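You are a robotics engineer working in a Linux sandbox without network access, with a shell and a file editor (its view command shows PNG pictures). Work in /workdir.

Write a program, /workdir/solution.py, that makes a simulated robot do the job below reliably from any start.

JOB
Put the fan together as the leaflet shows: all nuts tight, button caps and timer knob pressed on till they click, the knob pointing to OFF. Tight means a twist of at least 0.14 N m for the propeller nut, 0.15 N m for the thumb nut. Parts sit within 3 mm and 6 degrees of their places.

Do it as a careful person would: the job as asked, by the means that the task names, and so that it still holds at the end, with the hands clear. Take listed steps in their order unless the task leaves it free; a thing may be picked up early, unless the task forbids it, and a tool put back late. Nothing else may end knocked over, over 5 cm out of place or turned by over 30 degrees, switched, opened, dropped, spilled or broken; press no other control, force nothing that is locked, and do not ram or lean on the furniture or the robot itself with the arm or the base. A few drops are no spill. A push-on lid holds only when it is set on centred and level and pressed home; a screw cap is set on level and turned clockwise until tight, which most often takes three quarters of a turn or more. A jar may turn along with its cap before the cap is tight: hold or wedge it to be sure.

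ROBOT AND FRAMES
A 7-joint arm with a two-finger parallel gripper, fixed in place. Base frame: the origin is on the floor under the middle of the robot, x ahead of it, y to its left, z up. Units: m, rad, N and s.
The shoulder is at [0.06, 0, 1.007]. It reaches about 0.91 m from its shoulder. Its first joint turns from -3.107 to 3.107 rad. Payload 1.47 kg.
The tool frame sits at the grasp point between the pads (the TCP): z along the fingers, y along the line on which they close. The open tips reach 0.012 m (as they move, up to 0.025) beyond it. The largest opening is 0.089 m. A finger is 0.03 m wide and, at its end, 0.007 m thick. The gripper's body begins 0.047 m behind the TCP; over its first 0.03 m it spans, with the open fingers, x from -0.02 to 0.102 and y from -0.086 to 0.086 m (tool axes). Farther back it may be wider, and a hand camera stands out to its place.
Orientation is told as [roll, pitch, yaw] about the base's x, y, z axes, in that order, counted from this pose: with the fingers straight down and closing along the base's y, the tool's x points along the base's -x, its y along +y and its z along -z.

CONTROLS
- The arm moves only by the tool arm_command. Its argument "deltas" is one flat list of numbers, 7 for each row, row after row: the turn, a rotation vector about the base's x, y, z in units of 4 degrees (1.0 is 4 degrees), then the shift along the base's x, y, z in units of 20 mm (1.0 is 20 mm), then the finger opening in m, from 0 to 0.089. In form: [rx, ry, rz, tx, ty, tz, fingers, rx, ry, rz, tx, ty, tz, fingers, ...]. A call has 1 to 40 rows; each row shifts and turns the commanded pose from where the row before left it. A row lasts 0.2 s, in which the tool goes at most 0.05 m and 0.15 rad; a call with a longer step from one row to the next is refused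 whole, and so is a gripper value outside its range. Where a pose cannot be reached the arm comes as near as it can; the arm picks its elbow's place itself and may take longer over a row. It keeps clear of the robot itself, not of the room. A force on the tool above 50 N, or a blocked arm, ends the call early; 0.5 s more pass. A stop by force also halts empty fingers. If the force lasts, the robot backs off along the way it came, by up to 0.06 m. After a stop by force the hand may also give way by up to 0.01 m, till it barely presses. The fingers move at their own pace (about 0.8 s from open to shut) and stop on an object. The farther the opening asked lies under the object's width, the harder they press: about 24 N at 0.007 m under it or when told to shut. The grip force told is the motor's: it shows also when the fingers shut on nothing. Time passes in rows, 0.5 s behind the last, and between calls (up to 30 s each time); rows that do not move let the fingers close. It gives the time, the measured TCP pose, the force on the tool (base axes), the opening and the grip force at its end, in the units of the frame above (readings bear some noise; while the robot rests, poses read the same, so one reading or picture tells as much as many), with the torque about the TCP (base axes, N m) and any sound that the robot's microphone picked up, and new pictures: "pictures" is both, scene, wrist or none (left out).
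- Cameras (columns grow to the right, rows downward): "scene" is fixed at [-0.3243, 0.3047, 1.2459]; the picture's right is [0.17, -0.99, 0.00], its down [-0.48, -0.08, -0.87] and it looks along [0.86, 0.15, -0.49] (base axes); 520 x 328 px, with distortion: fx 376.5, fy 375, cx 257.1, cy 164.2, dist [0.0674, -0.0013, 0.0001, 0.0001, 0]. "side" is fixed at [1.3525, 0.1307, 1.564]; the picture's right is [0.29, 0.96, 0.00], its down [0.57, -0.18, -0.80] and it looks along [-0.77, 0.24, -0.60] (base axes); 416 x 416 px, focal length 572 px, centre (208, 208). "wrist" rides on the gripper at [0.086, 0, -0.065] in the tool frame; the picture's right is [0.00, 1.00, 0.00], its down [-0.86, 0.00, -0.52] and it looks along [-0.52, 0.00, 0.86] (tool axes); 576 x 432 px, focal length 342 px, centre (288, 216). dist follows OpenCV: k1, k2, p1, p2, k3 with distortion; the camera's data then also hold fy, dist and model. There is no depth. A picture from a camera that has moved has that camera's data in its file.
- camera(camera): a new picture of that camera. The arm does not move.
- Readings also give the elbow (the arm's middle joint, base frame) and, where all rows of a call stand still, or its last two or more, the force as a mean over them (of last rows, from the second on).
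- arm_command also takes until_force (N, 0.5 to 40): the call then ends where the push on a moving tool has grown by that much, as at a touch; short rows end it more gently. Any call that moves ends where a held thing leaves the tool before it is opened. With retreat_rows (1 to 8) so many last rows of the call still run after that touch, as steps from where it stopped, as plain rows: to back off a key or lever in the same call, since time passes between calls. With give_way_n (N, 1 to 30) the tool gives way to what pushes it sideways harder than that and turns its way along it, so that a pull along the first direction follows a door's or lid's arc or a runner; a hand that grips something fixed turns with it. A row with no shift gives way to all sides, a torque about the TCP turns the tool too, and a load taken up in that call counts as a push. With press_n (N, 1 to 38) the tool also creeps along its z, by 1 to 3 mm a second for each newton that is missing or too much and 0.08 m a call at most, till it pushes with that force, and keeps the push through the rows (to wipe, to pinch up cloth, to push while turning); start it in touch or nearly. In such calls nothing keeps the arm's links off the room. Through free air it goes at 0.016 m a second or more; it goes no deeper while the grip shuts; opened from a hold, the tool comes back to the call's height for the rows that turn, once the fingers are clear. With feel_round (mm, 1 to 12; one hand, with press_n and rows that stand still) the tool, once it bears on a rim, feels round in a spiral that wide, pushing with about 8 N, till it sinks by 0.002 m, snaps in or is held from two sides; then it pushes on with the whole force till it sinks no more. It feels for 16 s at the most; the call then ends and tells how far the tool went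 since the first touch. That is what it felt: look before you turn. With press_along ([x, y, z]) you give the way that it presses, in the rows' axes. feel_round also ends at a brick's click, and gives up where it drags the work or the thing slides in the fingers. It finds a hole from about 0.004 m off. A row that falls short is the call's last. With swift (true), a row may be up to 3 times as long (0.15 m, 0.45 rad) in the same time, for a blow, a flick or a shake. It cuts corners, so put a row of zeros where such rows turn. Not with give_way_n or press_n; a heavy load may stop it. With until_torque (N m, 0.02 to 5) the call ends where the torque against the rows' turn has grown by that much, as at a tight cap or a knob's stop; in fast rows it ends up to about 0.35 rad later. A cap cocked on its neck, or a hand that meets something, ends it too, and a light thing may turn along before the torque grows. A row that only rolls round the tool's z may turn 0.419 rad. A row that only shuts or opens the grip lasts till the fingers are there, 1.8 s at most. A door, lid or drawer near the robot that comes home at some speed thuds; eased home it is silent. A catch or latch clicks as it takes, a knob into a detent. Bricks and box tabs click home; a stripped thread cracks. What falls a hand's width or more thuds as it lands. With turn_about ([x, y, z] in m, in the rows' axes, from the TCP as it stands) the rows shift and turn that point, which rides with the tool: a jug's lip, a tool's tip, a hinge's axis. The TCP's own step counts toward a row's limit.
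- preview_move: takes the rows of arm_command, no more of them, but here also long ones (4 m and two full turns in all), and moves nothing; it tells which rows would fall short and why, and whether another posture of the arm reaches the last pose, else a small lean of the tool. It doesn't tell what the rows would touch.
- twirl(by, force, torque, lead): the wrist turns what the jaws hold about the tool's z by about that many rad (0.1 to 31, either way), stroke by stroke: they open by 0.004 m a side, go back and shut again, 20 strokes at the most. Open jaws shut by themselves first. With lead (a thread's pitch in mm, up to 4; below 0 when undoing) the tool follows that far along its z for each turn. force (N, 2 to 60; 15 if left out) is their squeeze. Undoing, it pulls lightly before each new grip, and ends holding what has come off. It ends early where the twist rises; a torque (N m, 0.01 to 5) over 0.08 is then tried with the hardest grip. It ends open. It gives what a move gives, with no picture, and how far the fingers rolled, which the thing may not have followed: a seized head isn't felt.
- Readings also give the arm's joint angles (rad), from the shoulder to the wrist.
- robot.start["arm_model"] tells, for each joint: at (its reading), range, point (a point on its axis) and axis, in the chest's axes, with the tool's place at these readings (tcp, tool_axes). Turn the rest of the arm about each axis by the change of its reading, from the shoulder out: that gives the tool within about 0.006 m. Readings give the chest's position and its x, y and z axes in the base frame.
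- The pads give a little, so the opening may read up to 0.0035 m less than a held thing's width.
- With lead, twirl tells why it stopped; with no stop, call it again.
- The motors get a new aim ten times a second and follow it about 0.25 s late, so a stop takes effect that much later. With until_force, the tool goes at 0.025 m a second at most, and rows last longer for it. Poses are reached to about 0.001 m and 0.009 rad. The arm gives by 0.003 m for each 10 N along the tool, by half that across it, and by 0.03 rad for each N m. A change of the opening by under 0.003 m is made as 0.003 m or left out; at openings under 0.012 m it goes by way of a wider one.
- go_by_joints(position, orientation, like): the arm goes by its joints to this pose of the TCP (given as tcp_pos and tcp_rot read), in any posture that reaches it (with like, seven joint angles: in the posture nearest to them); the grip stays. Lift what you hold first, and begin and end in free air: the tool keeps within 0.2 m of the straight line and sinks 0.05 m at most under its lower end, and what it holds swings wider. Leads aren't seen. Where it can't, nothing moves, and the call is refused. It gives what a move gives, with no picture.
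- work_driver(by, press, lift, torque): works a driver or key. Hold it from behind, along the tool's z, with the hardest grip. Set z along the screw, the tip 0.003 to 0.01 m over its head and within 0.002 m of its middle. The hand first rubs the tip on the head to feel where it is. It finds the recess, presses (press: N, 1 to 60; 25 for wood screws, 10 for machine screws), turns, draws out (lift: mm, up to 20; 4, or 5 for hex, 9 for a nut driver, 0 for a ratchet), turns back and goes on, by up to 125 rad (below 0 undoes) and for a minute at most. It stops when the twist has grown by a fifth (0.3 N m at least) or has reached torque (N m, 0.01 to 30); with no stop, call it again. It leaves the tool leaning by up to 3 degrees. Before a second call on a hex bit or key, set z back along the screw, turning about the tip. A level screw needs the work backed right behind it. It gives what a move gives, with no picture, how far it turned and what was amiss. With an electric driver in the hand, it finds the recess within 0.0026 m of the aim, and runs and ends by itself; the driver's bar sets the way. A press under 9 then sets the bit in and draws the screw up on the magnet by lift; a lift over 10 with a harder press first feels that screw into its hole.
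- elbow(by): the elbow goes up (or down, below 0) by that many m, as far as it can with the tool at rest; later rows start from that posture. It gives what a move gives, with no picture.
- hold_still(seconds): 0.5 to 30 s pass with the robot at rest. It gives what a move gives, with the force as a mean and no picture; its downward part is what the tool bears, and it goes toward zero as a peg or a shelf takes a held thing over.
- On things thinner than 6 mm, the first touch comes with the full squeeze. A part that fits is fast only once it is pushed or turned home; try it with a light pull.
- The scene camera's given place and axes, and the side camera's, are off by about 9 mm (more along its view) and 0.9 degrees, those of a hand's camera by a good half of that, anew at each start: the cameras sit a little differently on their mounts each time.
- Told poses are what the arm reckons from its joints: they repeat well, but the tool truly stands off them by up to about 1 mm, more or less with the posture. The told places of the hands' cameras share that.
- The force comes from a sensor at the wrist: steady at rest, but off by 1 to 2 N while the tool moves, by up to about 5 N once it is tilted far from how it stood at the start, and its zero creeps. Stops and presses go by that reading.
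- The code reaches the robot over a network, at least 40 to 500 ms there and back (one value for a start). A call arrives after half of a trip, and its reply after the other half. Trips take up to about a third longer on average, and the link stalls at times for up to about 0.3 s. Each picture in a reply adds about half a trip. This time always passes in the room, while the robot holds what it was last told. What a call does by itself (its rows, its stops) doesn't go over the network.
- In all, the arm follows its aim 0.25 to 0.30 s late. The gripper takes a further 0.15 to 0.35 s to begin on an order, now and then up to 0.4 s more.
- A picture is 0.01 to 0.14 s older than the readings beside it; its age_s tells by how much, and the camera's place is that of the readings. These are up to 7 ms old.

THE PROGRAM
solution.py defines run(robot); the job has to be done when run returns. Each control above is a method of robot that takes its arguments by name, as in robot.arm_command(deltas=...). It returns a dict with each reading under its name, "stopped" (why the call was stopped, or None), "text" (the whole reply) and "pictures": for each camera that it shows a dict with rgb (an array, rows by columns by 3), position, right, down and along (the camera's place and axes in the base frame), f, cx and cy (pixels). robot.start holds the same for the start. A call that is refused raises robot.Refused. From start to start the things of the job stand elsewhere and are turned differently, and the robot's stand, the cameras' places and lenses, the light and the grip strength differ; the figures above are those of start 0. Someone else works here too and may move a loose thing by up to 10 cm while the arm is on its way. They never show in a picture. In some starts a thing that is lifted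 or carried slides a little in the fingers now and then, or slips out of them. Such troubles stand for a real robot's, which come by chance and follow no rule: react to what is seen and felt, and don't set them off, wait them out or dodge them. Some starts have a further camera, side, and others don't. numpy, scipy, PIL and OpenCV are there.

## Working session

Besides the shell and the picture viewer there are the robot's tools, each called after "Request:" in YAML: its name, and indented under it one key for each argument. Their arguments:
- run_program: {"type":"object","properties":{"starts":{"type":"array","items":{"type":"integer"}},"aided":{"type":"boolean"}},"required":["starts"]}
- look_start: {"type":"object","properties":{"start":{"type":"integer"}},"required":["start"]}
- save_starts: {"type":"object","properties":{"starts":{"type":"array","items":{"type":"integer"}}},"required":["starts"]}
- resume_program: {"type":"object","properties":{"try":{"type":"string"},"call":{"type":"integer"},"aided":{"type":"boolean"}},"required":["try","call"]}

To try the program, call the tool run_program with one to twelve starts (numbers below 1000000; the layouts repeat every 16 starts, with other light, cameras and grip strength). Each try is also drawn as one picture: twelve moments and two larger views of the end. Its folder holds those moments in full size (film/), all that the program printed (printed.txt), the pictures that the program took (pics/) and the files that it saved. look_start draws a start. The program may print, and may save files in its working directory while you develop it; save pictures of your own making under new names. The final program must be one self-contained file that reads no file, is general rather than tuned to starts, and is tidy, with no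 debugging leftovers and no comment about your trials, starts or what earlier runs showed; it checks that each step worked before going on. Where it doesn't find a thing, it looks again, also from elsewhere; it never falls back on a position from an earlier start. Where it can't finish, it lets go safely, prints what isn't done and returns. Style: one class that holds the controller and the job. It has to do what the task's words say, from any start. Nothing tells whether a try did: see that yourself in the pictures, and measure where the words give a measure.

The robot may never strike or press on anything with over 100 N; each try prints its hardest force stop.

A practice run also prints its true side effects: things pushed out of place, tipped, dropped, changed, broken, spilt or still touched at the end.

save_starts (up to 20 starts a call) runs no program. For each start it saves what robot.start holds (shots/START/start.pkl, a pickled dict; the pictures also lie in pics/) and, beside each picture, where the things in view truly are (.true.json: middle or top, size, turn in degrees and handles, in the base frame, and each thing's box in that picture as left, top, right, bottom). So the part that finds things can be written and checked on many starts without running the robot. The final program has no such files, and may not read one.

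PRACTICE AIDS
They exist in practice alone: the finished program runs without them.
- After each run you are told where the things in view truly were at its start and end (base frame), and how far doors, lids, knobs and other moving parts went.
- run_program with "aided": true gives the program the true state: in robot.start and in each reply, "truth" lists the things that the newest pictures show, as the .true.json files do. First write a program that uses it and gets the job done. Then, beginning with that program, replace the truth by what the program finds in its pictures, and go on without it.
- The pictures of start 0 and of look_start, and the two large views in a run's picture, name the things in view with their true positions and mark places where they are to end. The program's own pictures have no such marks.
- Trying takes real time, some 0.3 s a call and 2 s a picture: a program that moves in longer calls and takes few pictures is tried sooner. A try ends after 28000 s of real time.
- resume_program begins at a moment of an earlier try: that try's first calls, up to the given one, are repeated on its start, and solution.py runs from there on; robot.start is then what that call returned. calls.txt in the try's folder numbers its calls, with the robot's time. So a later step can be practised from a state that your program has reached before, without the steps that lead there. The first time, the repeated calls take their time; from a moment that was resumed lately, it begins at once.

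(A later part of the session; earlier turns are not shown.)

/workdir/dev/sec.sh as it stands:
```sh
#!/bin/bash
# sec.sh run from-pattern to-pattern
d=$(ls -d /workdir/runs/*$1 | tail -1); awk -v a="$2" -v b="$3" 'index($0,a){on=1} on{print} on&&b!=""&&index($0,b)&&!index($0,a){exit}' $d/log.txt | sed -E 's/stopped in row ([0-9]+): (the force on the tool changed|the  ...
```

```bash
cd /workdir && ls dev && wc -l dev/sol.py && cat dev/build.sh dev/s2.sh && sed -n 1,420p dev/sol.py
```

```text
arc.py
ba0.py
ba1.py
ba2.py
base.py
build.sh
collect.py
crops.py
hooks.py
log.sh
mont.py
off.py
p1.py
p2.py
p3.py
p4.py
s2.sh
sec.sh
sol.py
stat.py
t1.py
t2.py
t3.py
t4.py
t5.py
t6.py
t7.py
t8.py
vis.py
vis2.py
1037 dev/sol.py
#!/bin/bash
cd /workdir; cat dev/sol.py dev/hooks.py "$@" > solution.py; python -m py_compile solution.py && wc -l dev/sol.py
#!/bin/bash
/workdir/dev/sec.sh "$1" "$2" "$3" ${4:-200} | grep -v "still_there\|seen_close\|descend " | sed -E 's/ r \[[-0-9.]+, / r [/; s/\{until_torque: 0.15\}/UT/; s/\{until_force: 4\}/UF/; s/ mount  TRUTH/ TRUTH/; s/ shares .*//'
"""Puts the fan together in the leaflet's order.

Everything is located with the hand camera, by fitting outlines of known size to the edges in its
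pictures. The hand's orientation is a heading (the way its camera stands out from the fingers) and
a lean (finger tips towards the camera's side). Hand axes: x to the camera, z up the fingers.
A part's "foot" is the middle of its underside. Units: m, rad, N.
"""

from collections import namedtuple

import cv2
import numpy as np
from scipy.optimize import least_squares
from scipy.spatial.transform import Rotation

# Looks: radius and height of the round face, its bore, lower rims (radius, height), colour, and the share of the
# outline that must be seen. Then the room taken up.
Shape = namedtuple("Shape", "radius top bore rims colour proof girth height")
SHAPES = {
    "spacer": Shape(0.0110, 0.0100, 0.0045, [(0.0110, 0)], "dark", 0.6, 0.011, 0.010),
    "propeller": Shape(0.0180, 0.0200, 0.0044, [], "orange", 0.75, 0.068, 0.020),
    "propeller nut": Shape(0.0134, 0.0120, 0, [(0.0140, 0.0004)], "plain", 0.75, 0.014, 0.016),
    "grille": Shape(0.0198, 0.0280, 0, [], "plain", 0.6, 0.020, 0.035),
    "thumb nut": Shape(0.0121, 0.0220, 0.0029, [(0.0121, 0.0118), (0.0070, 0)], "dark", 0.57, 0.013, 0.022),
    "blue cap": Shape(0.0095, 0.0133, 0, [(0.0095, 0)], "blue", 0.7, 0.010, 0.015),
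    "white cap": Shape(0.0095, 0.0133, 0, [(0.0095, 0)], "plain", 0.75, 0.010, 0.015),
    "red cap": Shape(0.0095, 0.0133, 0, [(0.0095, 0)], "red", 0.7, 0.010, 0.015),
    "knob": Shape(0.0163, 0.0170, 0, [(0.0163, 0.0003)], "dark", 0.6, 0.017, 0.018),
    "lamp's smoke cap": Shape(0.0208, 0.0140, 0, [], "plain", 0.6, 0.022, 0.028),
    "lamp's filler cap": Shape(0.0126, 0.0140, 0, [], "brass", 0.6, 0.014, 0.017),
    "lamp's chimney": Shape(0.0290, 0.0400, 0, [], "plain", 0.6, 0.034, 0.127),
}
# Ranges of (red - blue) and (green - the mean of red and blue), as shares of the brightness.
COLOURS = {
    "plain": ((-0.35, 0.45), (-0.12, 0.25)),
    "dark": ((-0.35, 0.45), (-0.12, 0.25)),
    "blue": ((-3.0, -0.5), (-0.5, 0.1)),
    "red": ((0.6, 3.0), (-1.5, -0.3)),
    "orange": ((0.35, 3.0), (-0.28, 0.13)),
    "brass": ((0.6, 3.0), (0.13, 0.5)),
}
# Handling: width in the fingers, how far over its foot the finger tips stay, the foot's height over the
# housing's top when just set on and when home, and the thread's pitch.
Fitting = namedtuple("Fitting", "width tips on home pitch")
CAP = Fitting(0.019, 0.005, 0.005, 0.004, 0)
FITTINGS = {
    "spacer": Fitting(0.022, 0.0022, -0.037, -0.037, 0),
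    "propeller": Fitting(0.036, 0.0135, -0.027, -0.027, 0),
    "propeller nut": Fitting(0.028, 0.004, 0.001, -0.007, 0.00125),
    "grille": Fitting(0.040, 0.016, 0.0, 0.0, 0),
    "thumb nut": Fitting(0.024, 0.011, 0.010, 0.005, 0.0008),
    "blue cap": CAP,
    "white cap": CAP,
    "red cap": CAP,
    "knob": Fitting(0.033, 0.005, 0.005, 0.004, 0),
}
# The leaflet's steps, with places in the housing's frame: origin on the shaft, x towards the panel.
Step = namedtuple("Step", "kind x y")
STEPS = [Step(kind, 0, 0) for kind in ("spacer", "propeller", "propeller nut", "grille")]
STEPS += [Step("thumb nut", x * 0.071, y * 0.071) for x, y in ((-1, -1), (1, 1), (1, -1), (-1, 1))]
STEPS += [Step("blue cap", 0.116, -0.068), Step("white cap", 0.116, -0.033), Step("red cap", 0.116, 0.002),
          Step("knob", 0.116, 0.052)]
OFF = np.pi / 2
HOUSING_HEIGHT = 0.0655
TABLE_HEIGHT = 0.74
TRAVEL_HEIGHT = 0.145
TIGHT = 0.20
ROUNDS = 6
SLANT = 0.22

CAMERA = np.array([0.086, 0, 0.065])
CAMERA_AXES = np.array([[0, -1, 0], [-0.8556, 0, 0.5176], [-0.5176, 0, -0.8556]]).T
CAMERA_TILT = 0.544
FINGER_ROOM = 0.012
LEANS = (0.0, 0.1, 0.15, 0.2, 0.28, 0.36, 0.44, 0.52, 0.6, 0.68, 0.76, 0.84)
SWINGS = np.arange(-24, 25) * 0.1
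UP = np.array([0.0, 0.0, 1.0])


class FanAssembler:
    """The controller and the job. A step that fails raises RuntimeError and is then tried afresh."""

    def __init__(self, robot):
        self.robot = robot
        self.now = robot.start
        self.shoulder = np.add(self.now["chest position"], self.now["arm_model"]["point"][1])
        self.grip = 0.089
        self.sync()
        self.mount = np.zeros(6)
        self.table = TABLE_HEIGHT
        self.housing = None
        self.things = []
        self.done = []
        self.load = None
        self.fast = False
        self.blocked = []
        self.surveys = 0

    # ------------------------------------------------------------------ the hand

    @staticmethod
    def wrap(angle, period=2 * np.pi):
        return (angle + period / 2) % period - period / 2

    @staticmethod
    def hand_axes(heading, lean):
        return Rotation.from_euler("ZY", (heading, -lean)).as_matrix()

    @staticmethod
    def tip_length(opening):
        return np.sqrt(0.055 ** 2 - ((opening - 0.018) / 2) ** 2) - 0.030

    def finger_points(self, opening):
        profile = ((0, 0), (0.007, 0), (0.013, 0.01), (0.013, 0.04), (0.025, 0.05), (0.038, 0.061))
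        return np.array([(x, opening / 2 + y, z - self.tip_length(opening))
                         for x in (-0.015, 0, 0.015) for y, z in profile])

    def hand_points(self, opening):
        """Points on the underside of fingers, knuckles, body, camera and wrist."""
        body = [(x, y, 0.047) for x in (-0.02, 0.03) for y in (0, 0.026, 0.052)]
        body += [(x, opening / 2 + 0.05, 0.047) for x in (-0.015, 0.015)]
        body += [(x, 0.015, 0.063) for x in (0.05, 0.08, 0.11)]
        body += [(-0.055, 0, 0.083), (-0.055, 0.018, 0.083), (-0.04, 0.035, 0.12), (0, 0.05, 0.12)]
        side = np.vstack([self.finger_points(opening), body])
        return np.vstack([side, side * [1, -1, 1]])

    def foot_in_hand(self, kind, lean):
        """Where a part's foot lies when it is gripped as planned. A leaning hand grips by its low corner."""
        fitting = FITTINGS[kind]
        back = min(0.03 * lean, 0.012) if kind == "propeller" else min(0.02 * lean, 0.008)
        depth = fitting.tips + (0.015 - back) * np.sin(lean)
        return np.array([-back, 0, -self.tip_length(fitting.width)]) - depth * self.hand_axes(0, lean)[2]

    def outward(self, point):
        return np.arctan2(point[1] - self.shoulder[1], point[0] - self.shoulder[0])

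    def spare_reach(self, tcp, axes):
        wrist = (tcp - self.shoulder) @ axes + 0.247 * UP
        return 0.649 - np.hypot(wrist[2], np.hypot(wrist[0], wrist[1]) - 0.076)

    # -------------------------------------------------------------------- moving

    def measured(self):
        turn = Rotation.from_euler("xyz", self.now["tcp_rot"]).as_matrix()
        return np.array(self.now["tcp_pos"], float), turn * [-1, -1, 1]

    def sync(self):
        """Takes the measured pose as the one from which the next rows start."""
        self.tcp, self.axes = self.measured()
        rough = self.outward(self.tcp) - self.now["joint angles"][6]
        self.heading = rough + self.wrap(np.arctan2(self.axes[1, 0], self.axes[0, 0]) - rough)
        self.lean = np.arcsin(self.axes[2, 0])

    def where(self, offset):
        tcp, axes = self.measured()
        return tcp + axes @ offset

    def pause(self, count=1, grip=None):
        self.grip = self.grip if grip is None else grip
        return [[0] * 6 + [self.grip]] * count

    def path(self, offset, point, heading=None, lean=None):
        """Rows that take the hand's point at offset straight to point, while heading and lean change evenly."""
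        start = np.r_[self.tcp + self.axes @ offset, self.heading, self.lean]
        end = np.r_[point, self.heading if heading is None else heading, self.lean if lean is None else lean]
        way, angle = np.linalg.norm((end - start)[:3]), np.linalg.norm((end - start)[3:])
        rolls = way + np.abs(offset[:2]).sum() + abs(end[4]) + np.abs(self.axes[:2, 2]).sum() < 1e-6
        count = max(1, angle / (0.41 if rolls else 0.13), (way + angle * np.linalg.norm(offset)) / 0.047)
        rows = []
        for pose in np.linspace(start, end, int(np.ceil(count)) + 1)[1:]:
            axes = self.hand_axes(*pose[3:])
            tcp = pose[:3] - axes @ offset
            turn = Rotation.from_matrix(axes @ self.axes.T).as_rotvec()
            rows.append([*turn / np.radians(4), *(tcp - self.tcp) / 0.02, self.grip])
            self.tcp, self.axes = tcp, axes
        self.heading, self.lean = end[3:]
        return rows

    def send(self, rows, **options):
        """Runs the rows and tells whether they were stopped."""
        for first in range(0, len(rows), 40):
            self.now = self.robot.arm_command(deltas=np.ravel(rows[first:first + 40]).astype(float).tolist(), **options)
            self.fast |= "snap" in self.now["text"]
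            if self.now["stopped"] or "out of reach" in self.now["text"] or "press_n" in options:
                self.sync()
                break
        return bool(self.now["stopped"])

        self.send(self.pause(2, opening))

    def rise(self):
        """Straight up, till the fingers and their load pass over everything on the table."""
        lowest = self.load["offset"] if self.load else np.array([-0.015, 0, -0.025])
        point = self.tcp + self.axes @ lowest
        if point[2] < self.table + TRAVEL_HEIGHT - 0.012:
            self.send(self.path(lowest, np.r_[point[:2], self.table + TRAVEL_HEIGHT]))

    def travel(self, offset, point, heading, lean):
        self.rise()
        for _ in range(3):
            if self.send(self.path(offset, point, heading, lean) + self.pause()):
                raise RuntimeError("the arm was stopped on its way")
            if np.linalg.norm(self.measured()[0] + self.hand_axes(heading, lean) @ offset - point) < 0.005:
                break
            self.sync()

    def hover(self, offset, point, heading, lean):
        self.travel(offset, np.r_[point[:2], self.table + TRAVEL_HEIGHT], heading, lean)

    def descend(self, offset, point, heading=None, lean=None):
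        """Lines up over point and goes down to it, or to the first touch. Gives the height left over."""
        over = np.r_[point[:2], (self.tcp + self.axes @ offset)[2]]
        self.send(self.path(offset, over, heading, lean) + self.path(offset, point), until_force=4)
        return self.where(offset)[2] - point[2]

    def press(self, force, slant=0.0, **options):
        """Presses down. The arm gives outwards under load; a slant towards the robot makes up for that."""
        way = -UP - slant * self.hand_axes(self.outward(self.tcp), 0)[:, 0]
        self.send(self.pause(12), press_n=force, press_along=way.tolist(), **options)

    # ------------------------------------------------------------------ outlines

    @staticmethod
    def circle(x, y, z, radius, count):
        """An outline has a row for each point: its place and its tangent."""
        angles = (np.arange(count) + 0.5) * 2 * np.pi / count
        c, s, one = np.cos(angles), np.sin(angles), np.ones(count)
        return np.c_[x + radius * c, y + radius * s, z * one, -s, c, 0 * one]

    @staticmethod
    def line(start, end, z, count):
        start, end = np.r_[start, z], np.r_[end, z]
        points = start + np.linspace(0.03, 0.97, count)[:, None] * (end - start)
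        return np.c_[points, np.tile((end - start) / np.linalg.norm(end - start), (count, 1))]

    @staticmethod
    def placed(outline, pose):
        c, s = np.cos(pose[3]), np.sin(pose[3])
        turn = np.array([[c, s, 0], [-s, c, 0], [0, 0, 1]])
        return np.c_[outline[:, :3] @ turn + pose[:3], outline[:, 3:] @ turn]

    def housing_outline(self):
        corners = [(0.090, -0.085), (0.142, -0.085), (0.142, 0.085), (0.090, 0.085)]
        pieces = [self.line(corners[i - 1], corners[i], 0.0006, 14 if i % 2 else 40) for i in range(4)]
        pieces += [self.circle(0.116 + 0.0215 * np.cos(a), 0.052 + 0.0215 * np.sin(a), 0.0006, 0.0015, 6)
                   for a in np.arange(8) * np.pi / 4]
        pieces += [self.line((-0.075, y), (0.085, y), 0, 24) for y in (-0.09, 0.09)]
        pieces.append(self.line((-0.09, -0.075), (-0.09, 0.075), 0, 24))
        covered = any(step.kind == "grille" for step in self.done)
        return np.vstack(pieces + [self.grille_outline() if covered else self.circle(0, 0, 0, 0.0737, 72)])

    def grille_outline(self):
        side = np.vstack([self.line((-0.07, 0.085), (0.07, 0.085), 0.004, 20),
                          self.circle(0.071, 0.071, 0.004, 0.0035, 12)])
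        return np.vstack([self.placed(side, (0, 0, 0, k * np.pi / 2)) for k in range(4)]
                         + [self.circle(0, 0, 0.028, 0.0198, 32)])

    def part_outline(self, kind, view, pose, close):
        """A part's edges about its foot. From afar only its face shows, or of a dark part only its silhouette."""
        if kind == "grille":
            return self.grille_outline()
        shape = SHAPES[kind]
        eye = (view["origin"] - pose[:3]) @ self.hand_axes(pose[3], 0)
        face = self.circle(0, 0, shape.top, shape.radius, 48)
        if shape.colour == "dark" and not close:
            face = face[face[:, :2] @ eye[:2] < shape.radius ** 2]
        pieces = [face] + ([self.circle(0, 0, shape.top, shape.bore, 24)] if shape.bore else [])
        above = [(shape.radius, shape.top)]
        for radius, height in shape.rims if close or shape.colour == "dark" else []:
            rim = self.circle(0, 0, height, radius, 48)
            for girth, level in above:
                crossing = rim[:, :3] + (eye - rim[:, :3]) * (level - height) / (eye[2] - height)
                rim = rim[np.linalg.norm(crossing[:, :2], axis=1) > girth]
            pieces.append(rim)
            above.append((radius, height))
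        return np.vstack(pieces)

    # ------------------------------------------------------------------ pictures

    def look(self):
        self.sync()
        return self.make_view(self.robot.camera(camera="wrist")["pictures"]["wrist"], self.now["opening"])

    def look_at(self, point, heading, lean, distance):
        self.travel(CAMERA + distance * CAMERA_AXES[:, 2], point, heading, lean)
        return self.look()

    def make_view(self, picture, opening):
        image = cv2.GaussianBlur(picture["rgb"].astype(np.float32), (0, 0), 0.7)
        view = dict(image=image, f=picture["f"], middle=np.array([picture["cx"], picture["cy"]]),
                    grain=max(np.median(np.linalg.norm(image[:, 1:] - image[:, :-1], axis=2)), 0.5),
                    origin=np.array(picture["position"], float), free=np.zeros(image.shape[:2], np.uint8),
                    axes=np.array([picture["right"], picture["down"], picture["along"]], float).T)
        view["free"][3:-3, 3:-3] = 1
        finger = np.vstack([self.finger_points(opening - 0.005), [(0.015, opening / 2 - 0.0025, 0.04)]])
        for side in (-1, 1):
            points = (finger * [1.05, side, 1.04] - CAMERA) @ CAMERA_AXES @ view["axes"].T + view["origin"]
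            self.hide(view, self.project(view, points))
        return view

    @staticmethod
    def hide(view, pixels):
        cv2.fillConvexPoly(view["free"], cv2.convexHull(np.clip(pixels, -2e4, 2e4).astype(np.int32)), 0)

    def camera_pose(self, view, mount=None):
        mount = self.mount if mount is None else mount
        return view["origin"] + view["axes"] @ mount[:3], view["axes"] @ cv2.Rodrigues(mount[3:])[0]

    def project(self, view, points, mount=None):
        origin, axes = self.camera_pose(view, mount)
        local = (points - origin) @ axes
        return local[..., :2] / np.maximum(local[..., 2:], 1e-3) * view["f"] + view["middle"]

    @staticmethod
    def sample(image, pixels):
        pixels = np.clip(pixels, -10, 4000).astype(np.float32)
        if pixels.ndim == 2:
            return cv2.remap(image, pixels[None], None, cv2.INTER_LINEAR)[0]
        return cv2.remap(image, pixels, None, cv2.INTER_LINEAR)

    def edge_map(self, view, centre, half, step):
        """Edge directions (as doubled angles) on the level plane round centre, as if seen from above."""
        ticks = np.arange(-round(half / step), round(half / step) + 1) * step
        grid = np.dstack([*np.meshgrid(ticks, ticks), np.zeros((len(ticks),) * 2)]) + centre
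        pixels = self.project(view, grid)
        shrink = step * view["f"] / np.linalg.norm(view["origin"] - centre)
        image = self.sample(cv2.GaussianBlur(view["image"], (0, 0), 0.5 * shrink) if shrink > 1.3 else view["image"], pixels)
        gx, gy = (cv2.Sobel(image, cv2.CV_32F, *order, scale=1 / 8) for order in ((1, 0), (0, 1)))
        xx, yy, xy = (gx * gx).sum(2), (gy * gy).sum(2), (gx * gy).sum(2)
        weight = self.sample(view["free"], pixels) / (xx + yy + np.float32(1.5 * view["grain"]) ** 2)
        return dict(grid=grid, step=step, cos=(xx - yy) * weight, sin=2 * xy * weight)

    @staticmethod
    def match(edge_map, outline):
        """How well the edges follow the outline, for every place of its origin (1 is perfect)."""
        cells = np.round(outline[:, :2] / edge_map["step"]).astype(int)
        half = np.abs(cells).max()
        tx, ty = outline[:, 3], outline[:, 4]
        total = 0
        for name, value in (("cos", ty * ty - tx * tx), ("sin", -2 * tx * ty)):
            kernel = np.zeros((2 * half + 1,) * 2, np.float32)
            np.add.at(kernel, (cells[:, 1] + half, cells[:, 0] + half), value)
            total = total + cv2.filter2D(edge_map[name], -1, kernel, borderType=cv2.BORDER_CONSTANT)
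        return total / len(outline)

    def search(self, view, outline, pose, span, turns=(0.0,), step=0.002):
        """The best pose of a mostly flat outline within span of the given pose."""
        level = np.median(outline[:, 2])
        outline = outline[np.abs(outline[:, 2] - level) < 0.005]
        size = np.linalg.norm(outline[:, :2], axis=1).max()
        edge_map = self.edge_map(view, pose[:3] + level * UP, span + size + 3 * step, step)
        near = np.linalg.norm(edge_map["grid"][..., :2] - pose[:2], axis=2) <= span
        scores = np.array([self.match(edge_map, self.placed(outline, (0, 0, 0, pose[3] + turn))) * near for turn in turns])
        turn, *cell = np.unravel_index(scores.argmax(), scores.shape)
        return np.r_[edge_map["grid"][tuple(cell)][:2], pose[2], pose[3] + turns[turn]]

    def edges(self, view, outline, reach):
        """The strongest edge within reach pixels of each outline point: place, normal, found, in sight."""
        pixels = self.project(view, outline[:, :3])
        along = self.project(view, outline[:, :3] + 1e-4 * outline[:, 3:]) - pixels
        along /= np.linalg.norm(along, axis=1, keepdims=True) + 1e-9
        normal = along[:, ::-1] * [1, -1]
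        offsets = np.arange(-reach - 1, reach + 1.01, 0.25)
        across = pixels[:, None] + offsets[None, :, None] * normal[:, None]
        profile = sum(self.sample(view["image"], across + k * along[:, None]) for k in (-1, 0, 1)) / 3
        slope = np.linalg.norm(profile[:, 4:] - profile[:, :-4], axis=2)
        peak, height, index = slope.argmax(1), slope.max(1), np.arange(slope.shape[1])
        weight = np.maximum(slope - 0.6 * height[:, None], 0) * (np.abs(index - peak[:, None]) < 6)
        shift = weight @ offsets[2:-2] / (weight.sum(1) + 1e-9)
        seen = self.sample(view["free"], pixels) > 0
        found = seen & (peak > 1) & (peak < len(index) - 2) & (height > 1.5 * view["grain"])
        return pixels + shift[:, None] * normal, normal, found, seen

    def fit(self, view, model, values, leeway, reaches=(4, 2.5, 2), least=0.7):
        """Moves model(values) onto the picture's edges. Gives the values and the share of the outline that fits,
        out of what is in sight but out of no less than the share least of the whole."""
        start = values = np.array(values, float)
        leeway = np.array(leeway, float)
        for reach in reaches:
            target, normal, found, seen = self.edges(view, model(values), reach)

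            def misses(v):
                return ((self.project(view, model(v)[:, :3]) - target) * normal).sum(1)

            miss = misses(values)
            slopes = np.array([(misses(values + 0.01 * d) - miss) * 100 for d in np.diag(leeway)]).T
            for _ in range(4):
                weight = found / (1 + (miss / (0.2 * reach)) ** 2)
                change = np.linalg.solve(slopes.T * weight @ slopes + np.eye(len(values)),
                                         slopes.T @ (weight * miss) + (values - start) / leeway)
                values, miss = values - change * leeway, miss - slopes @ change
        pixel = np.linalg.norm(model(values)[:, :3] - view["origin"], axis=1) / view["f"]
        good = found & (np.abs(miss) < np.maximum(0.8, 0.0004 / pixel))
        return values, good.sum() / max(seen.sum(), least * len(seen))

    def fit_pose(self, view, outline, pose, leeway, **options):
        return self.fit(view, lambda values: self.placed(outline, values), pose, leeway, **options)

    def fit_part(self, kind, view, pose, close):
        leeway = (0.002, 0.002, 1e-5, 0.03 if kind == "grille" else 1e-5)
        return self.fit_pose(view, self.part_outline(kind, view, pose, close), pose, leeway)

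    # --------------------------------------------------------------- the housing

    def on_housing(self, x, y, z=0.0):
        return self.placed(np.array([[x, y, z, 0, 0, 0]]), self.housing)[0, :3]

    def in_housing_frame(self, point):
        return (np.asarray(point[:2]) - self.housing[:2]) @ self.hand_axes(self.housing[3], 0)[:2, :2]

    def teal_spot(self):
        """Where the largest teal patch of the scene camera's picture lies, as a list of one place or none."""
        picture = self.robot.camera(camera="scene")["pictures"]["scene"]
        hsv = cv2.cvtColor(cv2.GaussianBlur(picture["rgb"], (0, 0), 1.2), cv2.COLOR_RGB2HSV)
        mask = cv2.morphologyEx(cv2.inRange(hsv, (78, 90, 35), (100, 255, 255)), cv2.MORPH_CLOSE, np.ones((5, 5)))
        count, _, stats, middles = cv2.connectedComponentsWithStats(mask)
        if count < 2:
            return []
        pixel = (middles[1 + stats[1:, 4].argmax()] - [picture["cx"], picture["cy"]]) / picture["f"]
```

```bash
cd /workdir && sed -n 420,1040p dev/sol.py
```

```text
        pixel = (middles[1 + stats[1:, 4].argmax()] - [picture["cx"], picture["cy"]]) / picture["f"]
        ray = np.r_[pixel, 1] @ np.array([picture["right"], picture["down"], picture["along"]])
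        spot = picture["position"] + ray * (self.table + 0.05 - picture["position"][2]) / min(ray[2], -0.05)
        return [spot[:2]] if np.linalg.norm(spot - self.shoulder) < 1.0 else []

    def find_housing(self):
        """Looks down from high up: where it was last seen or seems to be, then all round."""
        spots = [] if self.housing is None else [self.housing[:2]]
        spots += self.teal_spot()
        spots += [self.shoulder[:2] + 0.58 * np.array([np.cos(a), np.sin(a)]) for a in np.arange(0, 2.2, 0.35)]
        outline = self.housing_outline()
        for spot in spots:
            pose = np.r_[spot, self.table + HOUSING_HEIGHT, 0]
            view = self.look_at(pose[:3], self.outward(spot), CAMERA_TILT, 0.31)
            pose = self.search(view, outline, pose, 0.16, np.arange(-np.pi, np.pi, 0.05), 0.003)
            pose, share = self.fit_pose(view, outline, pose, (0.01, 0.01, 0.01, 0.05), reaches=(6, 4, 2.5, 2))
            if share > 0.6:
                self.housing = pose
                return view
        raise RuntimeError("the fan housing was not found")

    def calibrate(self, first_view):
        """Views the housing from several sides. That tells its pose and how the camera sits on the hand."""
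        views = [first_view]
        for x, swing, lean, distance in ((0.0, 1.6, 0.1, 0.24), (0.09, 0.8, 0.3, 0.17), (0.03, 0, CAMERA_TILT, 0.22),
                                         (0.09, -0.8, 0.3, 0.17), (0.02, -1.6, 0.1, 0.24)):
            point = self.on_housing(x, 0)
            views.append(self.look_at(point, self.outward(point) + swing, lean, distance))
        self.solve_mount(views)

    def solve_mount(self, views):
        outline = self.housing_outline()
        poses, marks = [], []
        for view in views:
            pose = self.search(view, outline, self.housing, 0.025, (-0.025, 0, 0.025))
            pose, share = self.fit_pose(view, outline, pose, (0.01, 0.01, 0.01, 0.05), reaches=(6, 4, 2.5, 2), least=0.4)
            if share > 0.55:
                poses.append(pose)
                marks.append((view, *self.edges(view, self.placed(outline, pose), 2)[:3]))
        if len(marks) < len(views) - 1:
            raise RuntimeError("the views of the housing do not agree")

        def misses(values):
            points = self.placed(outline, values[6:10])[:, :3]
            return np.concatenate([((self.project(view, points + play, values[:6]) - target) * normal).sum(1)[found]
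                                   for play, (view, target, normal, found) in zip(values[10:].reshape(-1, 3), marks)])

        values = prior = np.r_[np.zeros(6), np.median(poses, axis=0), np.zeros(3 * len(marks))]
        leeway = np.r_[[0.004] * 3, [0.008] * 3, [1] * 4, [0.0004] * 3 * len(marks)]
        weight = 1.0
        for scale in (3, 1, 0.4, 0.4):
            values = least_squares(lambda v: np.r_[weight * misses(v), (v - prior) / leeway], values,
                                   x_scale=0.001, max_nfev=4).x
            weight = 1 / np.sqrt(1 + (misses(values) / scale) ** 2)
        self.mount, self.housing = values[:6], values[6:10]
        self.table = self.housing[2] - HOUSING_HEIGHT

    def track_housing(self, view):
        """Follows a small shift of the housing. Tells whether the view shows it clearly."""
        outline = self.housing_outline()
        starts = (self.housing, self.search(view, outline, self.housing, 0.015, (-0.03, 0, 0.03)))
        pose, share = max((self.fit_pose(view, outline, start, (0.002, 0.002, 1e-5, 0.01), least=0.2) for start in starts),
                          key=lambda result: result[1])
        if share > 0.55:
            self.housing = pose
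        return share > 0.55

    def check_housing(self):
        """Brings the housing's pose up to date from straight above it."""
        for _ in range(2):
            point = self.on_housing(0.03, 0)
            if self.track_housing(self.look_at(point, self.outward(point), CAMERA_TILT, 0.22)):
                return
            self.find_housing()
            self.housing[2] = self.table + HOUSING_HEIGHT
        raise RuntimeError("the fan housing is not seen clearly")

    # ----------------------------------------------------------- the loose parts

    def face(self, kind, view, pose, shares):
        """The colour of a part's round face at each of these shares of its radius."""
        shape = SHAPES[kind]
        rings = np.multiply.outer(shares, self.circle(0, 0, 0, shape.radius, 180)[:, :3]) + pose[:3] + shape.top * UP
        return np.median(self.sample(view["image"], self.project(view, rings)), axis=1) + 1

    def pointer(self, view, pose):
        """The direction of the knob's white line, or None if the face shows no such line."""
        middle = pose[:3] + SHAPES["knob"].top * UP
        spokes = self.circle(0, 0, 0, 1, 90)[:, None]
        across = np.arange(-8, 9)[:, None] * 0.0005
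        strips = [self.sample(view["image"], self.project(view, middle + radius * spokes[..., :3] + across * spokes[..., 3:]))
                  for radius in np.arange(4, 14) * 0.001]
        light = np.log(np.mean(strips, axis=3) + 5)
        ridge = np.median(light[..., 5:-5] - np.maximum(light[..., :-10], light[..., 10:]), axis=0)
        spoke, side = np.unravel_index(ridge.argmax(), ridge.shape)
        if ridge.max() < 0.2:
            return None
        sides = np.vstack([self.line((-0.006, y), (0.006, y), 0, 24) for y in (-0.0016, 0.0016)])
        reach = 0.0014 * view["f"] / np.linalg.norm(middle - view["origin"])
        x, y, _, *tangent = spokes[spoke, 0]
        bar = np.r_[middle + 0.009 * np.array([x, y, 0]) + across[side + 5] * tangent, np.arctan2(y, x)]
        return self.fit_pose(view, sides, bar, (0.001, 0.001, 1e-5, 0.2), reaches=[reach] * 3)[0][3]

    def has_colour(self, kind, view, pose):
        for red, green, blue in self.face(kind, view, pose, (0.6, 0.82)):
            tints = np.array([red - blue, green - (red + blue) / 2]) * 3 / (red + green + blue)
            if not all(low < tint < high for tint, (low, high) in zip(tints, COLOURS[SHAPES[kind].colour])):
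                return False
        return True

    def looks_like(self, kind, view, pose):
        """Whether a loose part has its colour, the knob its line and a thumb nut its dark bore."""
        if not self.has_colour(kind, view, pose):
            return False
        if kind == "thumb nut":
            bore, head = self.face(kind, view, pose, (0.08, 0.6)).mean(axis=1)
            return bore < 0.85 * head
        return kind != "knob" or self.pointer(view, pose) is not None

    def on_open_table(self, view, point):
        """Whether point lies before the leaflet, and the housing neither stands on it nor hides it."""
        origin = view["origin"]
        crossing = origin + (point - origin) * (origin[2] - self.housing[2]) / (origin[2] - point[2])
        places = np.array([self.in_housing_frame(p) for p in (point, crossing)])
        return places[0, 1] < 0.125 and (np.abs(places - [0.0275, 0]) > [0.1175, 0.09]).any(axis=1).all()

    def sightings(self, view, centre, span):
        """The loose things that a view shows on the table within span of centre."""
        origin, level = self.camera_pose(view)[0], self.table + 0.018
        edge_map = self.edge_map(view, np.r_[centre[:2], level], span + 0.02, 0.001)
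        found = []
        for kind, shape in SHAPES.items():
            scale = (origin[2] - level) / (origin[2] - self.table - shape.top)
            rings = [self.circle(0, 0, 0, scale * radius, count) for radius, count in ((shape.radius, 48), (shape.bore, 24))
                     if radius]
            score = self.match(edge_map, np.vstack(rings))
            peaks = (score > (0.45 if shape.colour == "dark" else 0.65)) & (score == cv2.dilate(score, np.ones((5, 5))))
            for point, share in zip(origin + (edge_map["grid"][peaks] - origin) / scale, score[peaks]):
                pose = np.r_[point[:2], self.table, 0]
                if not (self.on_open_table(view, point) and self.looks_like(kind, view, pose)):
                    continue
                if kind == "grille":
                    pose = self.search(view, self.grille_outline(), pose, 0.004, np.arange(-0.8, 0.8, 0.04))
                if kind in FITTINGS:
                    pose, share = self.fit_part(kind, view, pose, close=False)
                if share > shape.proof:
                    found.append(dict(kind=kind, pose=pose, score=share, range=np.linalg.norm(point - origin)))
        kept = []
        for thing in sorted(found, key=lambda thing: (thing["kind"] != "grille", -thing["score"])):
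            if not any(self.overlap(thing, other) for other in kept):
                kept.append(thing)
        return kept

    @staticmethod
    def overlap(thing, other):
        girth = max(0.08 if t["kind"] == "grille" else SHAPES[t["kind"]].girth for t in (thing, other))
        return np.linalg.norm(thing["pose"][:2] - other["pose"][:2]) < girth

    def note(self, view, centre, span):
        """Adds a view's sightings to the things known, and gives those that it showed."""
        seen = []
        for thing in self.sightings(view, centre, span):
            for known in self.things:
                if known["kind"] == thing["kind"] and np.linalg.norm((known["pose"] - thing["pose"])[:2]) < 0.016:
                    known["score"] += thing["score"]
                    if thing["range"] < max(known["range"], 0.28):
                        known.update(pose=thing["pose"], range=thing["range"])
                    seen.append(known)
                    break
            else:
                self.things.append(thing)
                seen.append(thing)
        return seen

    def forget(self, thing):
        self.things = [other for other in self.things if other is not thing]

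    def survey(self):
        """Looks over the table round the housing, each time from other sides."""
        swing = (0.0, 0.7, -0.7)[self.surveys % 3]
        self.surveys += 1
        self.things = []
        self.set_grip(0.089)
        for x, y in ((0.29, -0.05), (0.19, -0.19), (0.0, -0.19), (-0.18, -0.15), (-0.19, 0.02)):
            point = self.on_housing(x, y, -HOUSING_HEIGHT)
            self.note(self.look_at(point, self.outward(point) + swing, CAMERA_TILT, 0.32), point, 0.22)

    # ------------------------------------------------------------------ planning

    def obstacles(self, but=None):
        """Upright blocks with round corners: x, y, turn, half length, half width, corner radius, top."""
        blocks = [(*self.on_housing(0.0275, 0)[:2], self.housing[3], 0.103, 0.076, 0.015, self.housing[2])]
        for step in STEPS[3:]:
            shape = SHAPES[step.kind]
            girth, top = (shape.girth, shape.height + FITTINGS[step.kind].home) if step in self.done else (0.003, 0.018)
            if step is not but and (step in self.done or step.kind != "grille"):
                blocks.append((*self.on_housing(step.x, step.y)[:2], 0, 0, 0, girth, self.housing[2] + top))
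        for thing in self.things:
            x, y, z, turn = thing["pose"]
            if not (isinstance(but, dict) and np.linalg.norm(but["pose"][:2] - (x, y)) < 0.015):
                blocks.append((x, y, 0, 0, 0, SHAPES[thing["kind"]].girth, z + SHAPES[thing["kind"]].height))
                if thing["kind"] == "grille":
                    blocks.append((x, y, turn, 0.075, 0.075, 0.01, z + 0.014))
        return np.array(blocks)

    def room(self, kind, foot, lean, headings, blocks):
        """For each heading, the room round the open hand when it is at a part; -1 where the arm does not reach."""
        offset = self.foot_in_hand(kind, lean)
        points = self.hand_points(FITTINGS[kind].width + FINGER_ROOM)
        c, s = np.cos(blocks[:, 2]), np.sin(blocks[:, 2])
        rooms = []
        for heading in headings:
            axes = self.hand_axes(heading, lean)
            tcp = foot - axes @ offset
            raised = tcp + (self.table + TRAVEL_HEIGHT - foot[2]) * UP
            x, y, z = (tcp + points @ axes.T).T[:, :, None]
            dx, dy = x - blocks[:, 0], y - blocks[:, 1]
            beside = np.hypot(np.maximum(np.abs(dx * c + dy * s) - blocks[:, 3], 0),
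                              np.maximum(np.abs(dy * c - dx * s) - blocks[:, 4], 0)) - blocks[:, 5]
            reaches = self.spare_reach(tcp, axes) > 0.008 and self.spare_reach(raised, axes) > 0.002
            rooms.append(np.maximum(beside, z - blocks[:, 6]).min() if reaches else -1.0)
        return np.array(rooms)

    def seat(self, step, height):
        return self.on_housing(step.x, step.y, height)

    def sweep(self, step, lean):
        """The headings, from the outward one to either side, that the hand can take at a step's place."""
        foot = self.seat(step, FITTINGS[step.kind].home)
        headings = self.outward(foot) + SWINGS
        in_well = foot[2] < self.housing[2] - 0.001
        clear = self.room(step.kind, foot, lean, headings, self.obstacles(step)) > (-0.5 if in_well else 0)
        runs = np.cumsum(~clear)
        return headings[clear & (runs == np.bincount(runs, clear).argmax())]

    def working_lean(self, step):
        """The lean that gives long strokes at a step's place. An upright hand rolls fastest."""
        return max(LEANS, key=lambda lean: len(self.sweep(step, lean)) * (1.1 - lean if lean else 2))

    def plan_grasp(self, step, thing):
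        """The heading and the smallest lean that leave room at the part and also serve at its place."""
        foot, blocks = thing["pose"][:3], self.obstacles(thing)
        headings = self.outward(foot) + SWINGS
        wanted = 17 if FITTINGS[step.kind].pitch else 8
        choices = []
        for lean in LEANS:
            sweep = self.sweep(step, lean)
            if len(sweep) < 3:
                continue
            merit = np.minimum(self.room(step.kind, foot, lean, headings, blocks), 0.008)
            merit -= 0.015 * lean + 0.0005 * np.abs(SWINGS) + 0.001 * max(wanted - len(sweep), 0)
            for place, heading in self.blocked:
                if np.linalg.norm(place - foot) < 0.02:
                    merit -= 0.02 * (np.abs(headings - heading) < 0.5)
            choices.append((merit.max(), headings[merit.argmax()], lean))
        if not choices or max(choices)[0] < -0.5:
            raise RuntimeError(f"the {step.kind} is out of reach")
        return max(choices)[1:]

    # ------------------------------------------------------ picking and placing

    def holds(self, kind):
        return -0.0045 < self.now["opening"] - FITTINGS[kind].width < 0.003

    def shut_on(self, kind):
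        return self.pause(1, FITTINGS[kind].width - 0.009)

    def open_from(self, kind):
        return self.pause(1, FITTINGS[kind].width + FINGER_ROOM)
< truncated lines 270-316 >
            offset = self.foot_in_hand(kind, lean)
            if abs(heading - self.heading) + abs(lean - self.lean) > 0.05:
                self.hover(offset, thing["pose"], heading, lean)
            short = self.descend(offset, thing["pose"][:3] + 0.035 * UP, heading, lean)
            if short < 0.003 and not self.seen_close(thing):
                continue
            if short > 0.003 or self.descend(offset, thing["pose"][:3], heading, lean) > 0.0025:
                self.blocked.append((thing["pose"][:3], heading))
                continue
            self.send(self.shut_on(kind) + self.pause())
            if self.holds(kind):
                tcp, axes = self.measured()
                self.load = dict(kind=kind, offset=(thing["pose"][:3] - tcp) @ axes * [1, 0, 1], lean=lean,
                                 turn=thing["pose"][3] - heading, source=thing, heading=heading)
                self.rise()
                if self.holds(kind):
                    self.forget(thing)
                    return
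                self.load = None
            self.send(self.open_from(kind))
        raise RuntimeError(f"the {kind} could not be picked up")

    def measure_load(self, view):
        """Finds how the part really lies between the fingers."""
        load = self.load
        kind, foot, frame = load["kind"], self.where(load["offset"]), self.hand_axes(self.heading, 0)
        pose = np.r_[foot, self.heading + load["turn"]]
        outline = self.part_outline(kind, view, pose, close=True)
        tilt = self.lean - load["lean"]

        def model(values):
            turn = frame @ self.hand_axes(0, tilt + values[3]) @ self.hand_axes(load["turn"] + values[4], 0)
            return np.c_[outline[:, :3] @ turn.T + foot + frame @ values[:3], outline[:, 3:] @ turn.T]

        leeway = (0.002, 0.001, 0.002, 0.03, 0.03) if kind == "grille" else (0.002, 0.001, 1e-4, 1e-5, 1e-5)
        fits = [self.fit(view, model, (x, 0, 0, 0, 0), leeway, (6, 4, 2.5, 2), 0.4) for x in (0, -0.003, 0.003, -0.006, 0.006)]
        values, share = max(fits, key=lambda result: result[1] - 10 * abs(result[0][0]))
        if share < 0.5:
            raise RuntimeError(f"the {kind} does not lie straight in the fingers")
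        load["offset"] = load["offset"] + frame @ values[:3] @ self.axes
        load["lean"] -= values[3]
        load["turn"] += values[4]
        girth = 0.12 if kind == "grille" else SHAPES[kind].girth + 0.002
        self.hide(view, self.project(view, np.vstack([self.circle(*foot[:2], foot[2] + z, girth, 24)[:, :3]
                                                      for z in (0, SHAPES[kind].top)])))

    def placing_heading(self, step):
        sweep = self.sweep(step, self.load["lean"])
        if not len(sweep):
            raise RuntimeError(f"the place of the {step.kind} is out of reach")
        if FITTINGS[step.kind].pitch:
            return sweep[-1]
        if step.kind == "grille":
            return sweep.mean() + self.wrap(self.housing[3] - self.load["turn"] - sweep.mean(), np.pi / 2)
        foot = self.seat(step, FITTINGS[step.kind].home)
        room = self.room(step.kind, foot, self.load["lean"], sweep, self.obstacles(step))
        return sweep[np.argmax(np.minimum(room, 0.01) - 0.001 * np.abs(sweep - self.outward(foot)))]

    def check_load(self):
        if not self.holds(self.load["kind"]):
            kind, self.load = self.load["kind"], None
            raise RuntimeError(f"the {kind} slipped out of the fingers")

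    def set_on(self, step):
        """Carries the part to its place and slides it on. The fingers keep hold of it."""
        kind, load = step.kind, self.load
        for _ in range(2):
            self.hover(load["offset"], self.seat(step, 0), self.placing_heading(step), load["lean"])
            self.check_load()
            view = self.look()
            self.measure_load(view)
            if kind == "grille" or self.track_housing(view):
                break
            self.check_housing()
        heading, seat = self.placing_heading(step), self.seat(step, FITTINGS[kind].on)
        self.descend(load["offset"], self.seat(step, 0.026), heading, load["lean"])
        load["free"] = self.now["force"][2]
        self.check_load()
        self.sync()
        self.descend(load["offset"], seat - 0.002 * UP, heading, load["lean"])
        for force, options in ((8, {}), (10, {"feel_round": 4})):
            if self.where(load["offset"])[2] > seat[2] + 0.002:
                self.press(force, **options)
                self.check_load()
        if self.where(load["offset"])[2] > seat[2] + 0.003:
            raise RuntimeError(f"the {kind} did not go on")

    def let_go(self, kind):
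        self.load = None
        self.send(self.open_from(kind) + self.pause())

    def release(self, step):
        """Empties the fingers. A part that is still being carried is set down where it came from."""
        load = self.load
        if load and self.holds(step.kind):
            self.hover(load["offset"], load["source"]["pose"], load["heading"], load["lean"])
            self.descend(load["offset"], load["source"]["pose"][:3] - 0.002 * UP)
            self.things.append(load["source"])
        if 0 < self.grip < FITTINGS[step.kind].width:
            self.let_go(step.kind)

    def height_on_place(self, step, view):
        """The height of the part's foot over the housing, or None if the view does not show it at its place."""
        fitting, fits = FITTINGS[step.kind], []
        for height in np.arange(fitting.home, fitting.on + 0.011, 0.003):
            pose = np.r_[self.seat(step, height), self.housing[3]]
            outline = self.part_outline(step.kind, view, pose, close=True)
            pose, share = self.fit_pose(view, outline, pose, (3e-4, 3e-4, 0.003, 1e-3))
            centred = np.linalg.norm((pose[:3] - self.seat(step, 0))[:2]) < 0.003
            if share > 0.6 and centred and self.has_colour(step.kind, view, pose):
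                fits.append((share, pose[2] - self.housing[2]))
        return max(fits)[1] if fits else None

    def inspect(self, step):
        """Looks aslant at a step's place, from several sides if in doubt. Gives the part's height there, if any,
        and whether the step is done: the part was felt or heard to go home, and is not seen to sit wrong."""
        fitting, found = FITTINGS[step.kind], None
        for swing in (0.0, 0.7, -0.7):
            top = self.seat(step, max(fitting.home + SHAPES[step.kind].top, 0))
            heading = self.outward(top) + swing
            side = self.hand_axes(heading, 0)[:, 1]
            side *= np.copysign(0.09, side @ (self.on_housing(0.03, 0) - top))
            view = self.look_at(top + side, heading, CAMERA_TILT, 0.19)
            if not self.track_housing(view):
                self.check_housing()
                continue
            height = self.height_on_place(step, view)
            if height is None:
                continue
            found = height
            if not self.fast and fitting.on > fitting.home:
                break
            if abs(height - fitting.home) < 0.003 and (step.kind != "knob" or abs(self.off_error(step, view)) < 0.07):
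                return height, True
        return found, self.fast and found is None

    # ---------------------------------------------------- turning and pressing

    def holds_fast(self):
        """A light pull on the part in the fingers: does it resist?"""
        start, origin = self.tcp, np.zeros(3)
        for lift in np.arange(1, 6) * 0.001:
            self.send(self.path(origin, start + lift * UP))
            if self.now["force"][2] < self.load["free"] - 2.5:
                self.send(self.path(origin, start))
                return True
        return False

    def start_thread(self, step):
        """Gives the nut its first turn before the fingers let go of it."""
        load = self.load
        foot = self.tcp + self.axes @ load["offset"]
        self.send(self.path(load["offset"], foot, self.sweep(step, load["lean"])[0], load["lean"]),
                  press_n=4, press_along=[0, 0, -1])
        self.check_load()
        if step.kind == "propeller nut" and not self.holds_fast():
            raise RuntimeError(f"the thread of the {step.kind} did not catch")

    def regrip(self, step, foot, heading, lean):
        """Opens, swings round the part to heading and shuts on it again. Gives the foot's place in the hand."""
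        offset = self.foot_in_hand(step.kind, lean)
        rows = self.open_from(step.kind) + self.path(offset, foot, self.heading, lean)
        stopped = self.send(rows + self.path(offset, foot, heading, lean) + self.shut_on(step.kind))
        if stopped or not self.holds(step.kind):
            raise RuntimeError(f"the fingers lost the {step.kind}")
        return offset

    def twist(self, foot):
        """The torque with which the part resists being turned clockwise."""
        return self.now["ft_torque"][2] + np.cross(self.now["tcp_pos"] - foot, self.now["force"])[2]

    def come_down(self, step, height, heading, lean):
        """Brings the open fingers down round the part at its place."""
        foot = self.seat(step, height)
        offset = self.hover_open(step.kind, foot, heading, lean)
        if self.descend(offset, foot, heading, lean) > 0.003:
            raise RuntimeError(f"the fingers do not get round the {step.kind}")

    def screw_down(self, step, height):
        """Runs a nut down in strokes about its own axis until it is tight."""
        fitting, lean = FITTINGS[step.kind], self.working_lean(step)
        sweep, height = self.sweep(step, lean), np.clip(height, fitting.home, fitting.on)
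        self.come_down(step, height, sweep[-1], lean)
        lead = (sweep[-1] - sweep[0]) * fitting.pitch / (2 * np.pi)
        for _ in range(int(1.7 * (fitting.on - fitting.home) / lead) + 3):
            offset = self.regrip(step, self.seat(step, height), sweep[-1], lean)
            foot = self.seat(step, height - lead)
            rows = self.path(offset, foot, self.heading, lean) + self.path(offset, foot, sweep[0], lean)
            stopped = self.send(rows, until_torque=0.15)
            height = max(height - lead * (sweep[-1] - self.heading) / (sweep[-1] - sweep[0]), fitting.home)
            if stopped and self.tighten(step, self.seat(step, height), sweep, lean):
                self.fast = True
                return
        raise RuntimeError(f"the {step.kind} did not get tight")

    def tighten(self, step, foot, sweep, lean):
        """Turns on in small steps, and tells whether the twist came to be enough."""
        offset = self.regrip(step, foot, sweep[-1], lean)
        twists = [0.0]
        for heading in sweep[-2::-1][:16]:
            self.send(self.path(offset, foot, heading, lean))
            twists.append(self.twist(foot))
            if np.mean(twists[-2:]) > TIGHT or twists[-1] > 1.25 * TIGHT:
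                return True
        return np.mean(sorted(twists)[-3:]) > 0.9 * TIGHT

    def off_error(self, step, view):
        """The turn that takes the knob's line to OFF, or NaN if the line is not seen."""
        direction = self.pointer(view, self.seat(step, FITTINGS["knob"].on))
        return np.nan if direction is None else self.wrap(self.housing[3] + OFF - direction)

    def point_to_off(self, step):
        """Turns the knob on its post until its line points to OFF."""
        lean, height = self.working_lean(step), FITTINGS["knob"].on
        sweep, foot = self.sweep(step, lean), self.seat(step, height)
        offset = self.foot_in_hand("knob", lean)
        self.come_down(step, height, sweep.mean(), lean)
        for turn in range(12):
            error = self.off_error(step, self.look())
            if abs(error) < 0.03:
                return
            if np.isnan(error):
                self.send(self.path(offset, foot, sweep[[0, -1][turn % 2]], lean))
                continue
            half = np.clip(error, sweep[0] - sweep[-1], sweep[-1] - sweep[0]) / 2
            self.regrip(step, foot, sweep.mean() - half, lean)
            self.send(self.path(offset, foot, sweep.mean() + half, lean))
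            self.let_go("knob")
        raise RuntimeError("the knob does not point to OFF")

    def click_home(self, step):
        """Presses on the part's top with the shut finger tips until it clicks."""
        top = self.seat(step, FITTINGS[step.kind].on + SHAPES[step.kind].height)
        heading, over = self.outward(top), np.r_[top[:2], self.table + TRAVEL_HEIGHT]
        for lean in LEANS:
            axes, offset = self.hand_axes(heading, lean), np.array([-0.014 if lean else 0, 0, -self.tip_length(0)])
            if self.spare_reach(over - axes @ offset, axes) > 0.008:
                break
        self.hover(offset, top, heading, lean)
        self.set_grip(0.0)
        self.descend(offset, top - 0.003 * UP, heading, lean)
        for force in (22, 28, 36):
            if not self.fast:
                self.press(force, SLANT)
        self.rise()
        self.sync()
        if not self.fast:
            raise RuntimeError(f"the {step.kind} did not click")

    # ------------------------------------------------------------------- the job

    def bring(self, step):
        """Fetches a part and sets it on. A nut gets its first turn and a cap a press while the fingers hold it."""
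        fitting = FITTINGS[step.kind]
        self.pick(step)
        self.set_on(step)
        if fitting.pitch:
            self.start_thread(step)
        elif fitting is CAP:
            self.press(16, SLANT)
        self.fast |= fitting.on == fitting.home
        self.let_go(step.kind)

    def fasten(self, step, height):
        if step.kind == "knob":
            self.point_to_off(step)
        if FITTINGS[step.kind].pitch:
            self.screw_down(step, height)
        elif not self.fast:
            self.click_home(step)

    def do_step(self, step):
        """Acts and looks in turns. What the look at the place shows decides what is done next."""
        height, self.fast = None, False
        for _ in range(ROUNDS):
            try:
                if height is None:
                    self.bring(step)
                else:
                    self.fasten(step, height)
            except RuntimeError as trouble:
                print(trouble)
            self.release(step)
            height, done = self.inspect(step)
            if done:
                return
        raise RuntimeError(f"the {step.kind} is not home")

    def assemble(self):
        try:
            self.calibrate(self.find_housing())
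            self.survey()
            for step in STEPS:
                self.do_step(step)
                self.done.append(step)
        except RuntimeError as trouble:
            print("Not done:", ", ".join(step.kind for step in STEPS if step not in self.done), "-", trouble)
        self.rise()


def run(robot):
    FanAssembler(robot).assemble()
```

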